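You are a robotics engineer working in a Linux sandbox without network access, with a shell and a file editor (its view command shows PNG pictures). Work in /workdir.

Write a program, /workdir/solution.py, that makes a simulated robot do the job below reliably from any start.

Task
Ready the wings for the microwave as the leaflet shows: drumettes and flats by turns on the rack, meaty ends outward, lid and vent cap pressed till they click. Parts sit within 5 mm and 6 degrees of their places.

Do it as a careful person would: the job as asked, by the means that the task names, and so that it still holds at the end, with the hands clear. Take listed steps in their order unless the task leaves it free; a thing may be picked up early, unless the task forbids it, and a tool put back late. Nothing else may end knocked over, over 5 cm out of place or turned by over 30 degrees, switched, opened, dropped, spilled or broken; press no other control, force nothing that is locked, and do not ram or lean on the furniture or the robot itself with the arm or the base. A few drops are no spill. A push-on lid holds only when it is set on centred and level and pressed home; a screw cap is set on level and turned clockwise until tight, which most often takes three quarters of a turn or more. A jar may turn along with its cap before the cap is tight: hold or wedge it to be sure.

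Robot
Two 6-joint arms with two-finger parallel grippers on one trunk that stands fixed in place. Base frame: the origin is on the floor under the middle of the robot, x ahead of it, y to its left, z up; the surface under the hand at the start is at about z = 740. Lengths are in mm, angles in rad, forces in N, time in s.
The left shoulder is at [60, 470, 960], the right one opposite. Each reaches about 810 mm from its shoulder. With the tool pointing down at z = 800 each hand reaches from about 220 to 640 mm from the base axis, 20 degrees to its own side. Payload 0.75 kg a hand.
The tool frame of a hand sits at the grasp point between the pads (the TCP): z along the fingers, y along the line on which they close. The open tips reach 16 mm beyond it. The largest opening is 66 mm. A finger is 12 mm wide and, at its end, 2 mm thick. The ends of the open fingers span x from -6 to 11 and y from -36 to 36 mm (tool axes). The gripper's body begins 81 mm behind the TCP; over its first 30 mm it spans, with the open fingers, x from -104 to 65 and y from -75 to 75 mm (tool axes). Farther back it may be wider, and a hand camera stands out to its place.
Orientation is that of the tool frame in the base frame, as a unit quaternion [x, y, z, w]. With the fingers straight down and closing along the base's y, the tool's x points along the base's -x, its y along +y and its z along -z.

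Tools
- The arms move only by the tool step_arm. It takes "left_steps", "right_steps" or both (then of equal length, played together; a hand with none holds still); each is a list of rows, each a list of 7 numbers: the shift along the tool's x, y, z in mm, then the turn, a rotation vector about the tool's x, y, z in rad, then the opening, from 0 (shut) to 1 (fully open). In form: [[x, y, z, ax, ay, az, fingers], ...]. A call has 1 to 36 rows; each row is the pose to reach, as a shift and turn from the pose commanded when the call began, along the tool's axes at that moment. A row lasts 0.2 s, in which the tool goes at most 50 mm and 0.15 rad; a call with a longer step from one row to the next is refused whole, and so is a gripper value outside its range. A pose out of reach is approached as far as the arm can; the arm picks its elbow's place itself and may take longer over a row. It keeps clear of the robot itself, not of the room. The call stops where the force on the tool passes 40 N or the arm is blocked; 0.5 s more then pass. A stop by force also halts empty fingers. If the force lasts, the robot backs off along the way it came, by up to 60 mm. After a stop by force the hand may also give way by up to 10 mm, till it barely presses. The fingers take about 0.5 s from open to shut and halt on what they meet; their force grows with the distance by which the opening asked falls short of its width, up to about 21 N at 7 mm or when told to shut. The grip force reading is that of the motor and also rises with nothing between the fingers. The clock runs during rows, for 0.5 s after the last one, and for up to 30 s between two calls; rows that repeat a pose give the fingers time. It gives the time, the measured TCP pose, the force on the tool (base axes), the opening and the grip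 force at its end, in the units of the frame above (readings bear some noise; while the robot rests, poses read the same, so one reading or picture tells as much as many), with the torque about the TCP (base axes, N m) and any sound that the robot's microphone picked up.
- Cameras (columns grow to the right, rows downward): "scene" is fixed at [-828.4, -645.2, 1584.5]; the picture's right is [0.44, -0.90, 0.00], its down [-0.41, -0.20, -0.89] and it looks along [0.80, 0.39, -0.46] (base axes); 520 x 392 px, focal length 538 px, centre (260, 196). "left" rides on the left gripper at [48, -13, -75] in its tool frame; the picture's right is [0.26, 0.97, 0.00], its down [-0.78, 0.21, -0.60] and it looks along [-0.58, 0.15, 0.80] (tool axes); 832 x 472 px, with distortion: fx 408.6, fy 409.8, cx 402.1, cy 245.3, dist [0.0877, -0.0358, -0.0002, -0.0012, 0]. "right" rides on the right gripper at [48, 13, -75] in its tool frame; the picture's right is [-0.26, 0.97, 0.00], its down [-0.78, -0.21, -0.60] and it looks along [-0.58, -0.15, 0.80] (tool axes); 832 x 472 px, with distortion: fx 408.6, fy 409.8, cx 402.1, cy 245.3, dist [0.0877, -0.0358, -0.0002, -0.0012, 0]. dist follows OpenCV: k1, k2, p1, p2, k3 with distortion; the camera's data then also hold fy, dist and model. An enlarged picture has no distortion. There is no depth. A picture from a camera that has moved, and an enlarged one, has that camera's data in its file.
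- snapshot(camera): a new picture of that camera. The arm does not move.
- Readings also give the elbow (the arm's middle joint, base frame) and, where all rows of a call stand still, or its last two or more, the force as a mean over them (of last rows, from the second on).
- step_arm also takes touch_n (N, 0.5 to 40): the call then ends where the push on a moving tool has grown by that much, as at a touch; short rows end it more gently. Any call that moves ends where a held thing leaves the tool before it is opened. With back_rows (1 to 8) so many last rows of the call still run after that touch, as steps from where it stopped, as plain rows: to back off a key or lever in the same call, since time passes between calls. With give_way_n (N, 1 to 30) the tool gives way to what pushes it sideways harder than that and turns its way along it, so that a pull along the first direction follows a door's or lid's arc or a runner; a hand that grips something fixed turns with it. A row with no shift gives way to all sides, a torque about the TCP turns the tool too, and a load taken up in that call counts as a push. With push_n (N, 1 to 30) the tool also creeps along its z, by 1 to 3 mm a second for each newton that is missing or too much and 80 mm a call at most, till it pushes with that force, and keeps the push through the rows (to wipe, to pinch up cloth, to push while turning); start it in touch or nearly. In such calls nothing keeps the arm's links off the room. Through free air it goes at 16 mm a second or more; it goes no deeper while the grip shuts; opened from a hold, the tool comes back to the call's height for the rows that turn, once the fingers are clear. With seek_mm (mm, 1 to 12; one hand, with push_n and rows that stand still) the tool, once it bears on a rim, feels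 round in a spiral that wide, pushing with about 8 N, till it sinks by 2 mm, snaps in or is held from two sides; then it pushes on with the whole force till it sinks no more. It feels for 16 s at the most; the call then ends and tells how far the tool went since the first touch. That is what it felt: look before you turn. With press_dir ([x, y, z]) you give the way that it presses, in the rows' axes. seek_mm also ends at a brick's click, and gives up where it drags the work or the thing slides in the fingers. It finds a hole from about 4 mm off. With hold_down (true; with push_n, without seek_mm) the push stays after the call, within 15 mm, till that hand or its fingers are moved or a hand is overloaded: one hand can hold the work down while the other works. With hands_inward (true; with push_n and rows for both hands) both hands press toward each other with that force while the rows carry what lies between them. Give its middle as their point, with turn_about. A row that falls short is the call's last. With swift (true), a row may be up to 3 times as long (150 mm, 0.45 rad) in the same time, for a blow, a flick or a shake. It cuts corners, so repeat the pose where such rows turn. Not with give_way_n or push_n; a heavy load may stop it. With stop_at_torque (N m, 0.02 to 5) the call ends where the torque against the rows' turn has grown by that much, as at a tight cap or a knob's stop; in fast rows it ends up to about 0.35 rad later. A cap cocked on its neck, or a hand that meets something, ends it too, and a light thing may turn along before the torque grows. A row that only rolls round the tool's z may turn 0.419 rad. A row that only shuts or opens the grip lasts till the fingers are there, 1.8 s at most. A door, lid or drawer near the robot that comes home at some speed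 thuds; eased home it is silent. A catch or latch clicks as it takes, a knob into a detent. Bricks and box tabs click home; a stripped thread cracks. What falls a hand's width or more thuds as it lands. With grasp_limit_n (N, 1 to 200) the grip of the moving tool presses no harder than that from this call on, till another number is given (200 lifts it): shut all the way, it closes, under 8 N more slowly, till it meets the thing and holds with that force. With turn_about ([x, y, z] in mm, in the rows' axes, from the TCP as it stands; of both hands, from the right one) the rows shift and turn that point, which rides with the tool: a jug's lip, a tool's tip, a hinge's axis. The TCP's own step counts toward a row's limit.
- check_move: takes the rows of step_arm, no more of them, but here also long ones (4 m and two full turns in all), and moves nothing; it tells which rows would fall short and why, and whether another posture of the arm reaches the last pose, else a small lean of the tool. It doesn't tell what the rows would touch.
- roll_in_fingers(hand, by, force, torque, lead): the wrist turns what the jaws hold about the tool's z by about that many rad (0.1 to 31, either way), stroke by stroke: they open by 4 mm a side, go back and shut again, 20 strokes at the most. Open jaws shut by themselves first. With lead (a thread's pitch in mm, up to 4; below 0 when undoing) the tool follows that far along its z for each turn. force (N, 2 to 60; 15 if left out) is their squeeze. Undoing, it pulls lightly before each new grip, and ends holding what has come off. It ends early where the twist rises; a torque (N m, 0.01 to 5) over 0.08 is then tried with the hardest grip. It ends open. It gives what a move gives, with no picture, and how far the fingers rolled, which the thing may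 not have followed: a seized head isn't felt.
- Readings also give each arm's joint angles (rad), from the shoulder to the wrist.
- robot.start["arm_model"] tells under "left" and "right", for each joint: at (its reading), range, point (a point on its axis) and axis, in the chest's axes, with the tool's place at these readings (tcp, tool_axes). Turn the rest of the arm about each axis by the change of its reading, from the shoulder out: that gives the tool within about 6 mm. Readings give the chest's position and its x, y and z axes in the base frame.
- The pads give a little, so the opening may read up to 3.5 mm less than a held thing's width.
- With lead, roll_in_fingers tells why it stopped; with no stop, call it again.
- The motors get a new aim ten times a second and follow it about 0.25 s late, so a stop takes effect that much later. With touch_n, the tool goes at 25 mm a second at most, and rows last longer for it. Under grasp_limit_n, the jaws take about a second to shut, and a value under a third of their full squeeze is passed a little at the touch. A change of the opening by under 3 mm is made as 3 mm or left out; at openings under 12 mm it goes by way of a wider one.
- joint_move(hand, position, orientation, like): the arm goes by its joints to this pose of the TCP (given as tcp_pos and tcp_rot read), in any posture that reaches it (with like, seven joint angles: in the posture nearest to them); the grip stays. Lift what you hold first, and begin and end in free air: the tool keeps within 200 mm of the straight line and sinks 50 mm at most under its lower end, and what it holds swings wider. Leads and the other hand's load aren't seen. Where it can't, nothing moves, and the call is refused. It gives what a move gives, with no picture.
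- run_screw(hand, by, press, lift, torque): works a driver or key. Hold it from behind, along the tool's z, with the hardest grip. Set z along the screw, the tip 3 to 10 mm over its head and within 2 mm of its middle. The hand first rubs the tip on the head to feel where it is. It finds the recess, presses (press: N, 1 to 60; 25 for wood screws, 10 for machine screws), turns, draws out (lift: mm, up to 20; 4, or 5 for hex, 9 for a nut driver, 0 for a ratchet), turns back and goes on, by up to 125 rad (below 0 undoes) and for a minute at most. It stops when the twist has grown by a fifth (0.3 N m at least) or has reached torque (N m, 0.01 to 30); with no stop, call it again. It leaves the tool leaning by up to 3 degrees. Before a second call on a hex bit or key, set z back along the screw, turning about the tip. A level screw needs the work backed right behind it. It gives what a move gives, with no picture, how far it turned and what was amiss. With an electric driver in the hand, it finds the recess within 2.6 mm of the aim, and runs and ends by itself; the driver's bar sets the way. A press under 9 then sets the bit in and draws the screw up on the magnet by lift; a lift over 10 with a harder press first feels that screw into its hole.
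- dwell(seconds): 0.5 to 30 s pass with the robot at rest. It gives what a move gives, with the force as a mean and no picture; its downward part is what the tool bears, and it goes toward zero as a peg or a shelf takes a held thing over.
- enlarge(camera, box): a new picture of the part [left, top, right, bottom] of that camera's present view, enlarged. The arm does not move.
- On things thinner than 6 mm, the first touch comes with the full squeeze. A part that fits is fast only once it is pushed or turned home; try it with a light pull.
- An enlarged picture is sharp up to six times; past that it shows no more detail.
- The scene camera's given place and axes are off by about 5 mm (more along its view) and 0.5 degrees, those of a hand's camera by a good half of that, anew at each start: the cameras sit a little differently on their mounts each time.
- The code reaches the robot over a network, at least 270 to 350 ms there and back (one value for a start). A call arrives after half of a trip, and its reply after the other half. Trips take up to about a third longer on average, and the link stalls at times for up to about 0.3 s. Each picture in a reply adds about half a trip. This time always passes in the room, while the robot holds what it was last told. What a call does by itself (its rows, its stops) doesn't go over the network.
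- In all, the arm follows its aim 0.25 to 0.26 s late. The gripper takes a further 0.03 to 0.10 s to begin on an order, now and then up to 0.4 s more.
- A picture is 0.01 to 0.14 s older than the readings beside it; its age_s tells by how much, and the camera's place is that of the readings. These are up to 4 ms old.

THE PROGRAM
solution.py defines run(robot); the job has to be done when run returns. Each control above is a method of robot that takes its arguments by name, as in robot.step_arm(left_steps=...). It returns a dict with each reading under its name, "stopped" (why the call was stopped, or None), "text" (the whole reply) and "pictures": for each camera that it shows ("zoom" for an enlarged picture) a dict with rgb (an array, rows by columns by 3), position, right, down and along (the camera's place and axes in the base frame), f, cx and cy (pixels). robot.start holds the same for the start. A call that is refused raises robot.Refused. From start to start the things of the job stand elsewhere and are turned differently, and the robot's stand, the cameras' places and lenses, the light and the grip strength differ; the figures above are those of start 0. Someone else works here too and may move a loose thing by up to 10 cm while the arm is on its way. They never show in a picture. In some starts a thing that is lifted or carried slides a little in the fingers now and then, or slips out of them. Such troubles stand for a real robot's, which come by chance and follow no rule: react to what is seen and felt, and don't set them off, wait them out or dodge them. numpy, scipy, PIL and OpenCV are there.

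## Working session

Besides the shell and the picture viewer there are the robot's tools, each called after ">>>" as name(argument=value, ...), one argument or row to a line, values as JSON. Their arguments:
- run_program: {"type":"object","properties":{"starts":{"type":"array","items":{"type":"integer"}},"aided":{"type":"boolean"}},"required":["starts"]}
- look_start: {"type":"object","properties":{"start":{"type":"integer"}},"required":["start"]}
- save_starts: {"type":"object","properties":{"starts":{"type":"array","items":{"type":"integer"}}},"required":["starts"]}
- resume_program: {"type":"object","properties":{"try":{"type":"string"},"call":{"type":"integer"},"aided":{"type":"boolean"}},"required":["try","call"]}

Start 0 reads:
clock: 0.0
left_tcp_pos: [408.0, 303.8, 1034.6]
left_tcp_rot: [0.002, 1.0, 0.004, -0.009]
left_contact_force: [-0.1, 0.1, -0.2]
left_ft_torque: [0.02, -0.03, 0.0]
left_gripper_width: 66.0
left_gripper_force: 0.0
left_joint angles: [0.445, 0.105, 0.0, 1.525, 0.002, 1.534, 0.44]
left_elbow: [142.1, 431.1, 1252.0]
right_tcp_pos: [277.6, -79.7, 1061.4]
right_tcp_rot: [-0.003, 1.0, -0.01, -0.005]
right_contact_force: [-0.4, 0.0, 0.6]
right_ft_torque: [0.0, 0.0, -0.03]
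right_gripper_width: 66.0
right_gripper_force: 0.0
right_joint angles: [1.061, 0.33, 0.0, 1.119, 0.002, 1.716, 1.056]
right_elbow: [134.9, -336.0, 1225.0]
chest position: [0.1, -0.1, 960.1]
chest axes: [[1.0, -0.0002, 0.0], [0.0002, 1.0, 0.0], [0.0, 0.0, 1.0]]
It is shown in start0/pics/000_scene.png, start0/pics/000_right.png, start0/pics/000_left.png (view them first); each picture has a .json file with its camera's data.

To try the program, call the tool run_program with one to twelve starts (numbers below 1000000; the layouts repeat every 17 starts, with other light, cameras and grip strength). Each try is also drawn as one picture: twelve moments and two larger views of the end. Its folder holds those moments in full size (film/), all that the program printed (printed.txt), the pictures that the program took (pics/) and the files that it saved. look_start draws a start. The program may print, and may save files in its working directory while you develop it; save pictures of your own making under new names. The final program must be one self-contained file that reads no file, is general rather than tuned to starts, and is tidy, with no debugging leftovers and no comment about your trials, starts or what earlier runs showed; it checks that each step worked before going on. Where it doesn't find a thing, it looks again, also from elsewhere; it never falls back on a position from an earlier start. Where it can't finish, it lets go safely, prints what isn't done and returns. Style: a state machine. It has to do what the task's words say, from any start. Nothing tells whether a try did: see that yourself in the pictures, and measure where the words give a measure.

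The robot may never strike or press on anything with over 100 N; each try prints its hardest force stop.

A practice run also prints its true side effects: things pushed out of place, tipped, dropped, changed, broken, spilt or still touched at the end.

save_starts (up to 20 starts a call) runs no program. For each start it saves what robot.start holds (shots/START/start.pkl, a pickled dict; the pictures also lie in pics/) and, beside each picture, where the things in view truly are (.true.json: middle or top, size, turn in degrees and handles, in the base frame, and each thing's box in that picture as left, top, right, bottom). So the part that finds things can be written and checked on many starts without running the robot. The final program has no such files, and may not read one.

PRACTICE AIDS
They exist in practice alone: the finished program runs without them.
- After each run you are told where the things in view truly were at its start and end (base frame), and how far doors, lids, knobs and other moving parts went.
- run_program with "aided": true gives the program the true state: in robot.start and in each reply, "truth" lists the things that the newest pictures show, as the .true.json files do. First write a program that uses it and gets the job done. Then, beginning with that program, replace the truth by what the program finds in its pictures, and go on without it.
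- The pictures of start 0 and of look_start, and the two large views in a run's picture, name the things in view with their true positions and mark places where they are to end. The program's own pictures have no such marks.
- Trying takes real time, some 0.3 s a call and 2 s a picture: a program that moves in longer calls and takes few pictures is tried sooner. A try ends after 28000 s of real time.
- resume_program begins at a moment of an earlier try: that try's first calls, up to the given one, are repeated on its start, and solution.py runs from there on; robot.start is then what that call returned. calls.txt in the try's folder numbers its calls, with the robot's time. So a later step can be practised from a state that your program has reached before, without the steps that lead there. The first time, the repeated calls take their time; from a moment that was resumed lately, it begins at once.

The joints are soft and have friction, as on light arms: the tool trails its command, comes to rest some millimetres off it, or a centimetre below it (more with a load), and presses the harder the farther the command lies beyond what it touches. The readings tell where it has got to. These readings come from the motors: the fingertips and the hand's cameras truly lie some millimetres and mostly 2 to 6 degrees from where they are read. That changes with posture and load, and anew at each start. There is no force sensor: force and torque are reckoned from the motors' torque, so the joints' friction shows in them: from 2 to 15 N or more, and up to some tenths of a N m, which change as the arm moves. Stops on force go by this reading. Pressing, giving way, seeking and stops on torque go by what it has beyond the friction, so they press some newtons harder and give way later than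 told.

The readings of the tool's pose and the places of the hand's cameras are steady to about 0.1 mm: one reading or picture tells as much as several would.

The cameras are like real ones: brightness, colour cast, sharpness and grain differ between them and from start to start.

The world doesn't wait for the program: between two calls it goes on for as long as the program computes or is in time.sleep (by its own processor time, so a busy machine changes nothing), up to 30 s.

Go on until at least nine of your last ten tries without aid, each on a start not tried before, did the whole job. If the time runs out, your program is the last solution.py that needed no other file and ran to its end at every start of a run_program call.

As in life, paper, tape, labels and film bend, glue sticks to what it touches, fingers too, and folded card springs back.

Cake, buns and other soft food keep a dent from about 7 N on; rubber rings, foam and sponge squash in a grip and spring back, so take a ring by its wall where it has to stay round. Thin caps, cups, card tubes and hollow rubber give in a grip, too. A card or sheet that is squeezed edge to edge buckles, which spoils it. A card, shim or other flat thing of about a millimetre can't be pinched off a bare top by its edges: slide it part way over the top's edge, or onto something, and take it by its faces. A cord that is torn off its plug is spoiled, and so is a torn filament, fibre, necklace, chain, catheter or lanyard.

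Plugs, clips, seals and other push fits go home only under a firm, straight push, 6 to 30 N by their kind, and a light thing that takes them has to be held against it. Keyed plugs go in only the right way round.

```bash
cd /workdir && ls -laR . | head -50 && cat start0/pics/*.json && nproc && free -g && python3 -c "import cv2, scipy, numpy, sys; print(cv2.__version__, scipy.__version__, numpy.__version__, sys.version)"
```

```text
.:
total 16
drwxr-xr-x  4 agent agent 4096 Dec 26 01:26 .
drwxr-xr-x 22 root  root  4096 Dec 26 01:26 ..
drwxr-xr-x  2 agent agent 4096 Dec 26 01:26 pics
drwxr-xr-x  3 agent agent 4096 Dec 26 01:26 start0

./pics:
total 8
drwxr-xr-x 2 agent agent 4096 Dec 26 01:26 .
drwxr-xr-x 4 agent agent 4096 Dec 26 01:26 ..

./start0:
total 12
drwxr-xr-x 3 agent agent 4096 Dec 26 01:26 .
drwxr-xr-x 4 agent agent 4096 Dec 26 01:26 ..
drwxr-xr-x 2 agent agent 4096 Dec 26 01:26 pics

./start0/pics:
total 1336
drwxr-xr-x 2 agent agent   4096 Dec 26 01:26 .
drwxr-xr-x 3 agent agent   4096 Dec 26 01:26 ..
-rw-r--r-- 1 agent agent    275 Jan  1  1970 000_left.json
-rw-r--r-- 1 agent agent 516531 Jan  1  1970 000_left.png
-rw-r--r-- 1 agent agent    278 Jan  1  1970 000_right.json
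-rw-r--r-- 1 agent agent 504144 Jan  1  1970 000_right.png
-rw-r--r-- 1 agent agent    196 Jan  1  1970 000_scene.json
-rw-r--r-- 1 agent agent 318757 Jan  1  1970 000_scene.png
{"position": [361.8, 290.1, 1109.6], "right": [-0.2525, 0.9676, 0.0118], "down": [0.788, 0.1985, 0.5828], "along": [0.5615, 0.1565, -0.8125], "f": 408.6, "cx": 402.1, "cy": 245.3, "fy": 409.8, "dist": [0.0877, -0.0358, -0.0002, -0.0012, 0], "model": "radial", "age_s": 0.024}{"position": [229.4, -65.4, 1135.7], "right": [0.2513, 0.9677, -0.0221], "down": [0.7833, -0.1899, 0.5921], "along": [0.5687, -0.1661, -0.8056], "f": 408.6, "cx": 402.1, "cy": 245.3, "fy": 409.8, "dist": [0.0877, -0.0358, -0.0002, -0.0012, 0], "model": "radial", "age_s": 0.024}{"position": [-828.4, -645.2, 1584.5], "right": [0.4384, -0.8988, 0.0], "down": [-0.4097, -0.1999, -0.89], "along": [0.7999, 0.3902, -0.4559], "f": 538.5, "cx": 260.0, "cy": 196.0, "age_s": 0.097}2
               total        used        free      shared  buff/cache   available
Mem:               3           0           3           0           0           3
Swap:              0           0           0
4.12.0 1.16.1 2.3.5 3.13.15 (main, Aug  5 2026, 12:25:43) [GCC 15.3.0]
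```

View /workdir/start0/pics/000_scene.png

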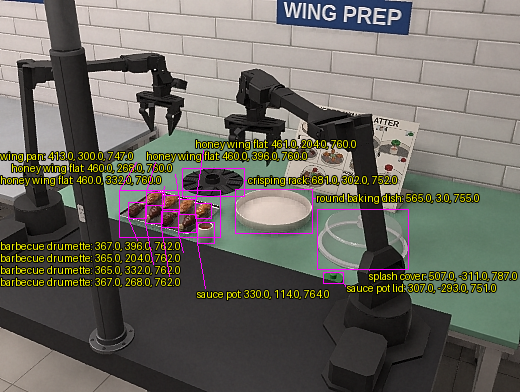

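View /workdir/start0/pics/000_right.png

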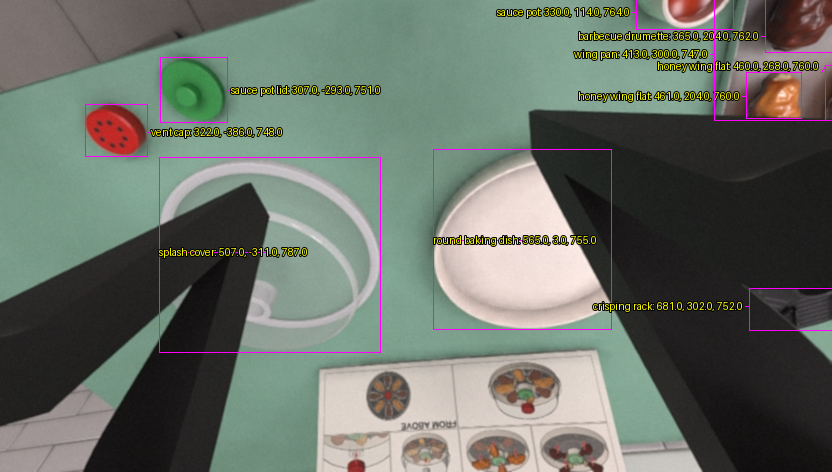

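View /workdir/start0/pics/000_left.png

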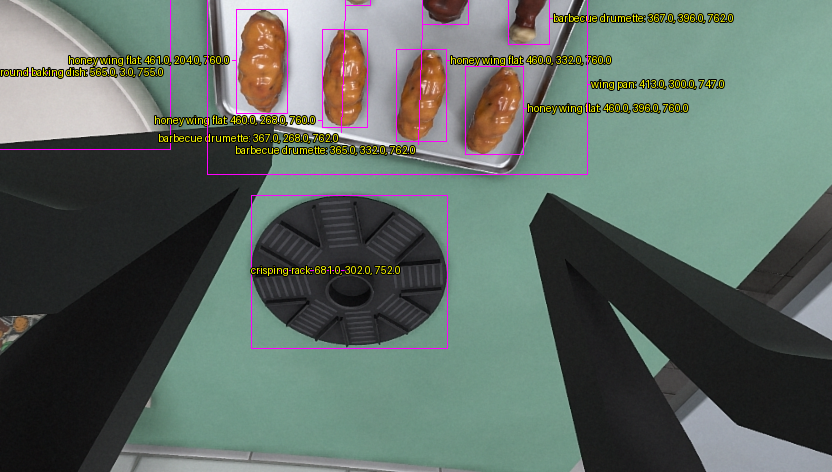

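>>> save_starts(
  starts=[0,1,2,3,4,5,6,7,8,9,10,11,12,13,14,15,16],
)

```text
shots/0: start.pkl, pics/000_scene.true.json, pics/000_right.true.json, pics/000_left.true.json
shots/1: start.pkl, pics/000_scene.true.json, pics/000_right.true.json, pics/000_left.true.json
shots/2: start.pkl, pics/000_scene.true.json, pics/000_right.true.json, pics/000_left.true.json
shots/3: start.pkl, pics/000_scene.true.json, pics/000_right.true.json, pics/000_left.true.json
shots/4: start.pkl, pics/000_scene.true.json, pics/000_right.true.json, pics/000_left.true.json
shots/5: start.pkl, pics/000_scene.true.json, pics/000_right.true.json, pics/000_left.true.json
shots/6: start.pkl, pics/000_scene.true.json, pics/000_right.true.json, pics/000_left.true.json
shots/7: start.pkl, pics/000_scene.true.json, pics/000_right.true.json, pics/000_left.true.json
shots/8: start.pkl, pics/000_scene.true.json, pics/000_right.true.json, pics/000_left.true.json
shots/9: start.pkl, pics/000_scene.true.json, pics/000_right.true.json, pics/000_left.true.json
shots/10: start.pkl, pics/000_scene.true.json, pics/000_right.true.json, pics/000_left.true.json
shots/11: start.pkl, pics/000_scene.true.json, pics/000_right.true.json, pics/000_left.true.json
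shots/12: start.pkl, pics/000_scene.true.json, pics/000_right.true.json, pics/000_left.true.json
shots/13: start.pkl, pics/000_scene.true.json, pics/000_right.true.json, pics/000_left.true.json
shots/14: start.pkl, pics/000_scene.true.json, pics/000_right.true.json, pics/000_left.true.json
shots/15: start.pkl, pics/000_scene.true.json, pics/000_right.true.json, pics/000_left.true.json
shots/16: start.pkl, pics/000_scene.true.json, pics/000_right.true.json, pics/000_left.true.json
```

```bash
cd /workdir && ls -R . | head -80; cat shots/0/pics/*.true.json 2>/dev/null | head -c 6000
```

```text
.:
pics
shots
start0

./pics:

./shots:
0
1
10
11
12
13
14
15
16
2
3
4
5
6
7
8
9

./shots/0:
pics
start.pkl

./shots/0/pics:
000_left.json
000_left.png
000_left.true.json
000_right.json
000_right.png
000_right.true.json
000_scene.json
000_scene.png
000_scene.true.json

./shots/1:
pics
start.pkl

./shots/1/pics:
000_left.json
000_left.png
000_left.true.json
000_right.json
000_right.png
000_right.true.json
000_scene.json
000_scene.png
000_scene.true.json

./shots/10:
pics
start.pkl

./shots/10/pics:
000_left.json
000_left.png
000_left.true.json
000_right.json
000_right.png
000_right.true.json
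000_scene.json
000_scene.png
000_scene.true.json

./shots/11:
pics
start.pkl

./shots/11/pics:
000_left.json
000_left.png
000_left.true.json
000_right.json
{"time_s": 0.0, "things": [{"name": "round baking dish", "centre": [565.0, 3.0, 755.0], "size": [246.0, 246.0, 30.0], "yaw": -2.0, "tilt": 0, "foot_top_z": [740.0, 770.0], "box": [-43, -8, 170, 149]}, {"name": "crisping rack", "centre": [681.0, 302.0, 752.0], "size": [224.0, 224.0, 24.0], "yaw": -73.0, "tilt": 0, "foot_top_z": [740.0, 764.0], "box": [251, 195, 447, 348]}, {"name": "barbecue drumette", "centre": [367.0, 396.0, 762.0], "size": [75.0, 36.0, 35.0], "yaw": 4.0, "tilt": 0, "foot_top_z": [744.0, 779.0], "box": [508, -3, 549, 44]}, {"name": "honey wing flat", "centre": [460.0, 332.0, 760.0], "size": [75.0, 34.0, 32.0], "yaw": -3.0, "tilt": 0, "foot_top_z": [744.0, 776.0], "box": [396, 49, 446, 141]}, {"name": "barbecue drumette", "centre": [365.0, 204.0, 762.0], "size": [75.0, 36.0, 35.0], "yaw": 178.0, "tilt": 0, "foot_top_z": [744.0, 779.0]}, {"name": "honey wing flat", "centre": [460.0, 268.0, 760.0], "size": [75.0, 34.0, 32.0], "yaw": 2.0, "tilt": 0, "foot_top_z": [744.0, 776.0], "box": [322, 29, 367, 127]}, {"name": "barbecue drumette", "centre": [365.0, 332.0, 762.0], "size": [75.0, 36.0, 35.0], "yaw": -177.0, "tilt": 0, "foot_top_z": [744.0, 779.0], "box": [422, -2, 468, 24]}, {"name": "honey wing flat", "centre": [460.0, 396.0, 760.0], "size": [75.0, 34.0, 32.0], "yaw": -5.0, "tilt": 0, "foot_top_z": [744.0, 776.0], "box": [465, 66, 523, 154]}, {"name": "barbecue drumette", "centre": [367.0, 268.0, 762.0], "size": [75.0, 36.0, 35.0], "yaw": 5.0, "tilt": 0, "foot_top_z": [744.0, 779.0], "box": [345, -2, 370, 5]}, {"name": "honey wing flat", "centre": [461.0, 204.0, 760.0], "size": [75.0, 34.0, 32.0], "yaw":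 176.0, "tilt": 0, "foot_top_z": [744.0, 776.0], "box": [236, 9, 287, 113]}, {"name": "sauce pot", "centre": [330.0, 114.0, 764.0], "size": [46.0, 46.0, 48.0], "yaw": -52.0, "tilt": 0, "foot_top_z": [740.0, 788.0]}, {"name": "splash cover", "centre": [507.0, -311.0, 787.0], "size": [257.0, 257.0, 94.0], "yaw": -84.0, "tilt": 0, "foot_top_z": [740.0, 834.0]}, {"name": "sauce pot lid", "centre": [307.0, -293.0, 751.0], "size": [53.0, 53.0, 23.0], "yaw": 78.0, "tilt": 0, "foot_top_z": [740.0, 763.0]}, {"name": "vent cap", "centre": [322.0, -386.0, 748.0], "size": [46.0, 46.0, 17.0], "yaw": -169.0, "tilt": 0, "foot_top_z": [740.0, 757.0]}, {"name": "wing pan", "centre": [413.0, 300.0, 747.0], "size": [270.0, 200.0, 14.0], "yaw": -90.0, "tilt": 0, "foot_top_z": [740.0, 754.0], "box": [207, -4, 587, 174]}]}{"time_s": 0.0, "things": [{"name": "round baking dish", "centre": [565.0, 3.0, 755.0], "size": [246.0, 246.0, 30.0], "yaw": -2.0, "tilt": 0, "foot_top_z": [740.0, 770.0], "box": [433, 149, 611, 329]}, {"name": "crisping rack", "centre": [681.0, 302.0, 752.0], "size": [224.0, 224.0, 24.0], "yaw": -73.0, "tilt": 0, "foot_top_z": [740.0, 764.0], "box": [749, 288, 844, 330]}, {"name": "barbecue drumette", "centre": [367.0, 396.0, 762.0], "size": [75.0, 36.0, 35.0], "yaw": 4.0, "tilt": 0, "foot_top_z": [744.0, 779.0]}, {"name": "honey wing flat", "centre": [460.0, 332.0, 760.0], "size": [75.0, 34.0, 32.0], "yaw": -3.0, "tilt": 0, "foot_top_z": [744.0, 776.0]}, {"name": "barbecue drumette", "centre": [365.0, 204.0, 762.0], "size": [75.0, 36.0, 35.0], "yaw": 178.0, "tilt": 0, "foot_top_z": [744.0, 779.0], "box": [765, -7, 835, 52]}, {"name": "honey wing flat", "centre": [460.0, 268.0, 760.0], "size": [75.0, 34.0, 32.0], "yaw": 2.0, "tilt": 0, "foot_top_z": [744.0, 776.0], "box": [825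, 65, 844, 120]}, {"name": "barbecue drumette", "centre": [365.0, 332.0, 762.0], "size": [75.0, 36.0, 35.0], "yaw": -177.0, "tilt": 0, "foot_top_z": [744.0, 779.0]}, {"name": "honey wing flat", "centre": [460.0, 396.0, 760.0], "size": [75.0, 34.0, 32.0], "yaw": -5.0, "tilt": 0, "foot_top_z": [744.0, 776.0]}, {"name": "barbecue drumette", "centre": [367.0, 268.0, 762.0], "size": [75.0, 36.0, 35.0], "yaw": 5.0, "tilt": 0, "foot_top_z": [744.0, 779.0]}, {"name": "honey wing flat", "centre": [461.0, 204.0, 760.0], "size": [75.0, 34.0, 32.0], "yaw": 176.0, "tilt": 0, "foot_top_z": [744.0, 776.0], "box": [746, 72, 801, 118]}, {"name": "sauce pot", "centre": [330.0, 114.0, 764.0], "size": [46.0, 46.0, 48.0], "yaw": -52.0, "tilt": 0, "foot_top_z": [740.0, 788.0], "box": [636, -7, 733, 29]}, {"name": "splash cover", "centre": [507.0, -311.0, 787.0], "size": [257.0, 257.0, 94.0], "yaw": -84.0, "tilt": 0, "foot_top_z": [740.0, 834.0], "box": [159, 157, 380, 352]}, {"name": "sauce pot lid", "centre": [307.0, -293.0, 751.0], "size": [53.0, 53.0, 23.0], "yaw": 78.0, "tilt": 0, "foot_top_z": [740.0, 763.0], "box": [160, 57, 227, 122]}, {"name": "vent cap", "centre": [322.0, -386.0, 748.0], "size": [46.0, 46.0, 17.0], "yaw": -169.0, "tilt": 0, "foot_top_z": [740.0, 757.0], "box": [85, 104, 147, 156]}, {"name": "wing pan", "centre": [413.0, 300.0, 747.0], "size": [270.0, 200.0, 14.0], "yaw": -90.0, "tilt": 0, "foot_top_z": [740.0, 754.0], "box": [714, -7, 844, 120]}]}{"time_s": 0.0, "things": [{"name": "round baking dish", "centre": [565.0, 3.0, 755.0], "size": [246.0, 246.0, 30.0], "yaw": -2.0, "tilt": 0, "foot_top_z": [740.0, 770.0], "box": [235, 189, 312, 233]}, {"name": "crisping rack", "centre": [681.0, 302.0, 752.0], "size": [224.0, 224.0, 24.0], "yaw": -73.0, "tilt": 0, "foot_top_z":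 [740.0, 764.0], "box": [182, 168, 244, 196]}, {"name": "barbecue drumette", "centre": [367.0, 396.0, 762.0], "size": [75.0, 36.0, 35.0], "yaw": 4.0, "tilt": 0, "foot_top_z": [744.0, 779.0], "box": [128, 202, 146, 218]}, {"name": "honey wing flat", "centre": [460.0, 332.0, 760.0], "size": [75.0, 34.0, 32.0], "yaw": -3.0, "tilt": 0, "foot_top_z": [744.0, 776.0], "box": [162, 195, 179, 209]}, {"name": "barbecue drumette", "centre": [365.0, 204.0, 762.0], "size": [75.0, 36.0, 35.0], "yaw": 178.0, "tilt": 0, "foot_top_z": [744.0, 779.0], "box": [178, 214, 196, 232]}, {"name": "honey wing flat", "centre": [460.0, 268.0, 760.0], "size": [75.0, 34.0, 32.0], "yaw": 2.0, "tilt": 0, "foot_top_z": [744.0, 776.0], "box": [179, 199, 195, 214]}, 
```

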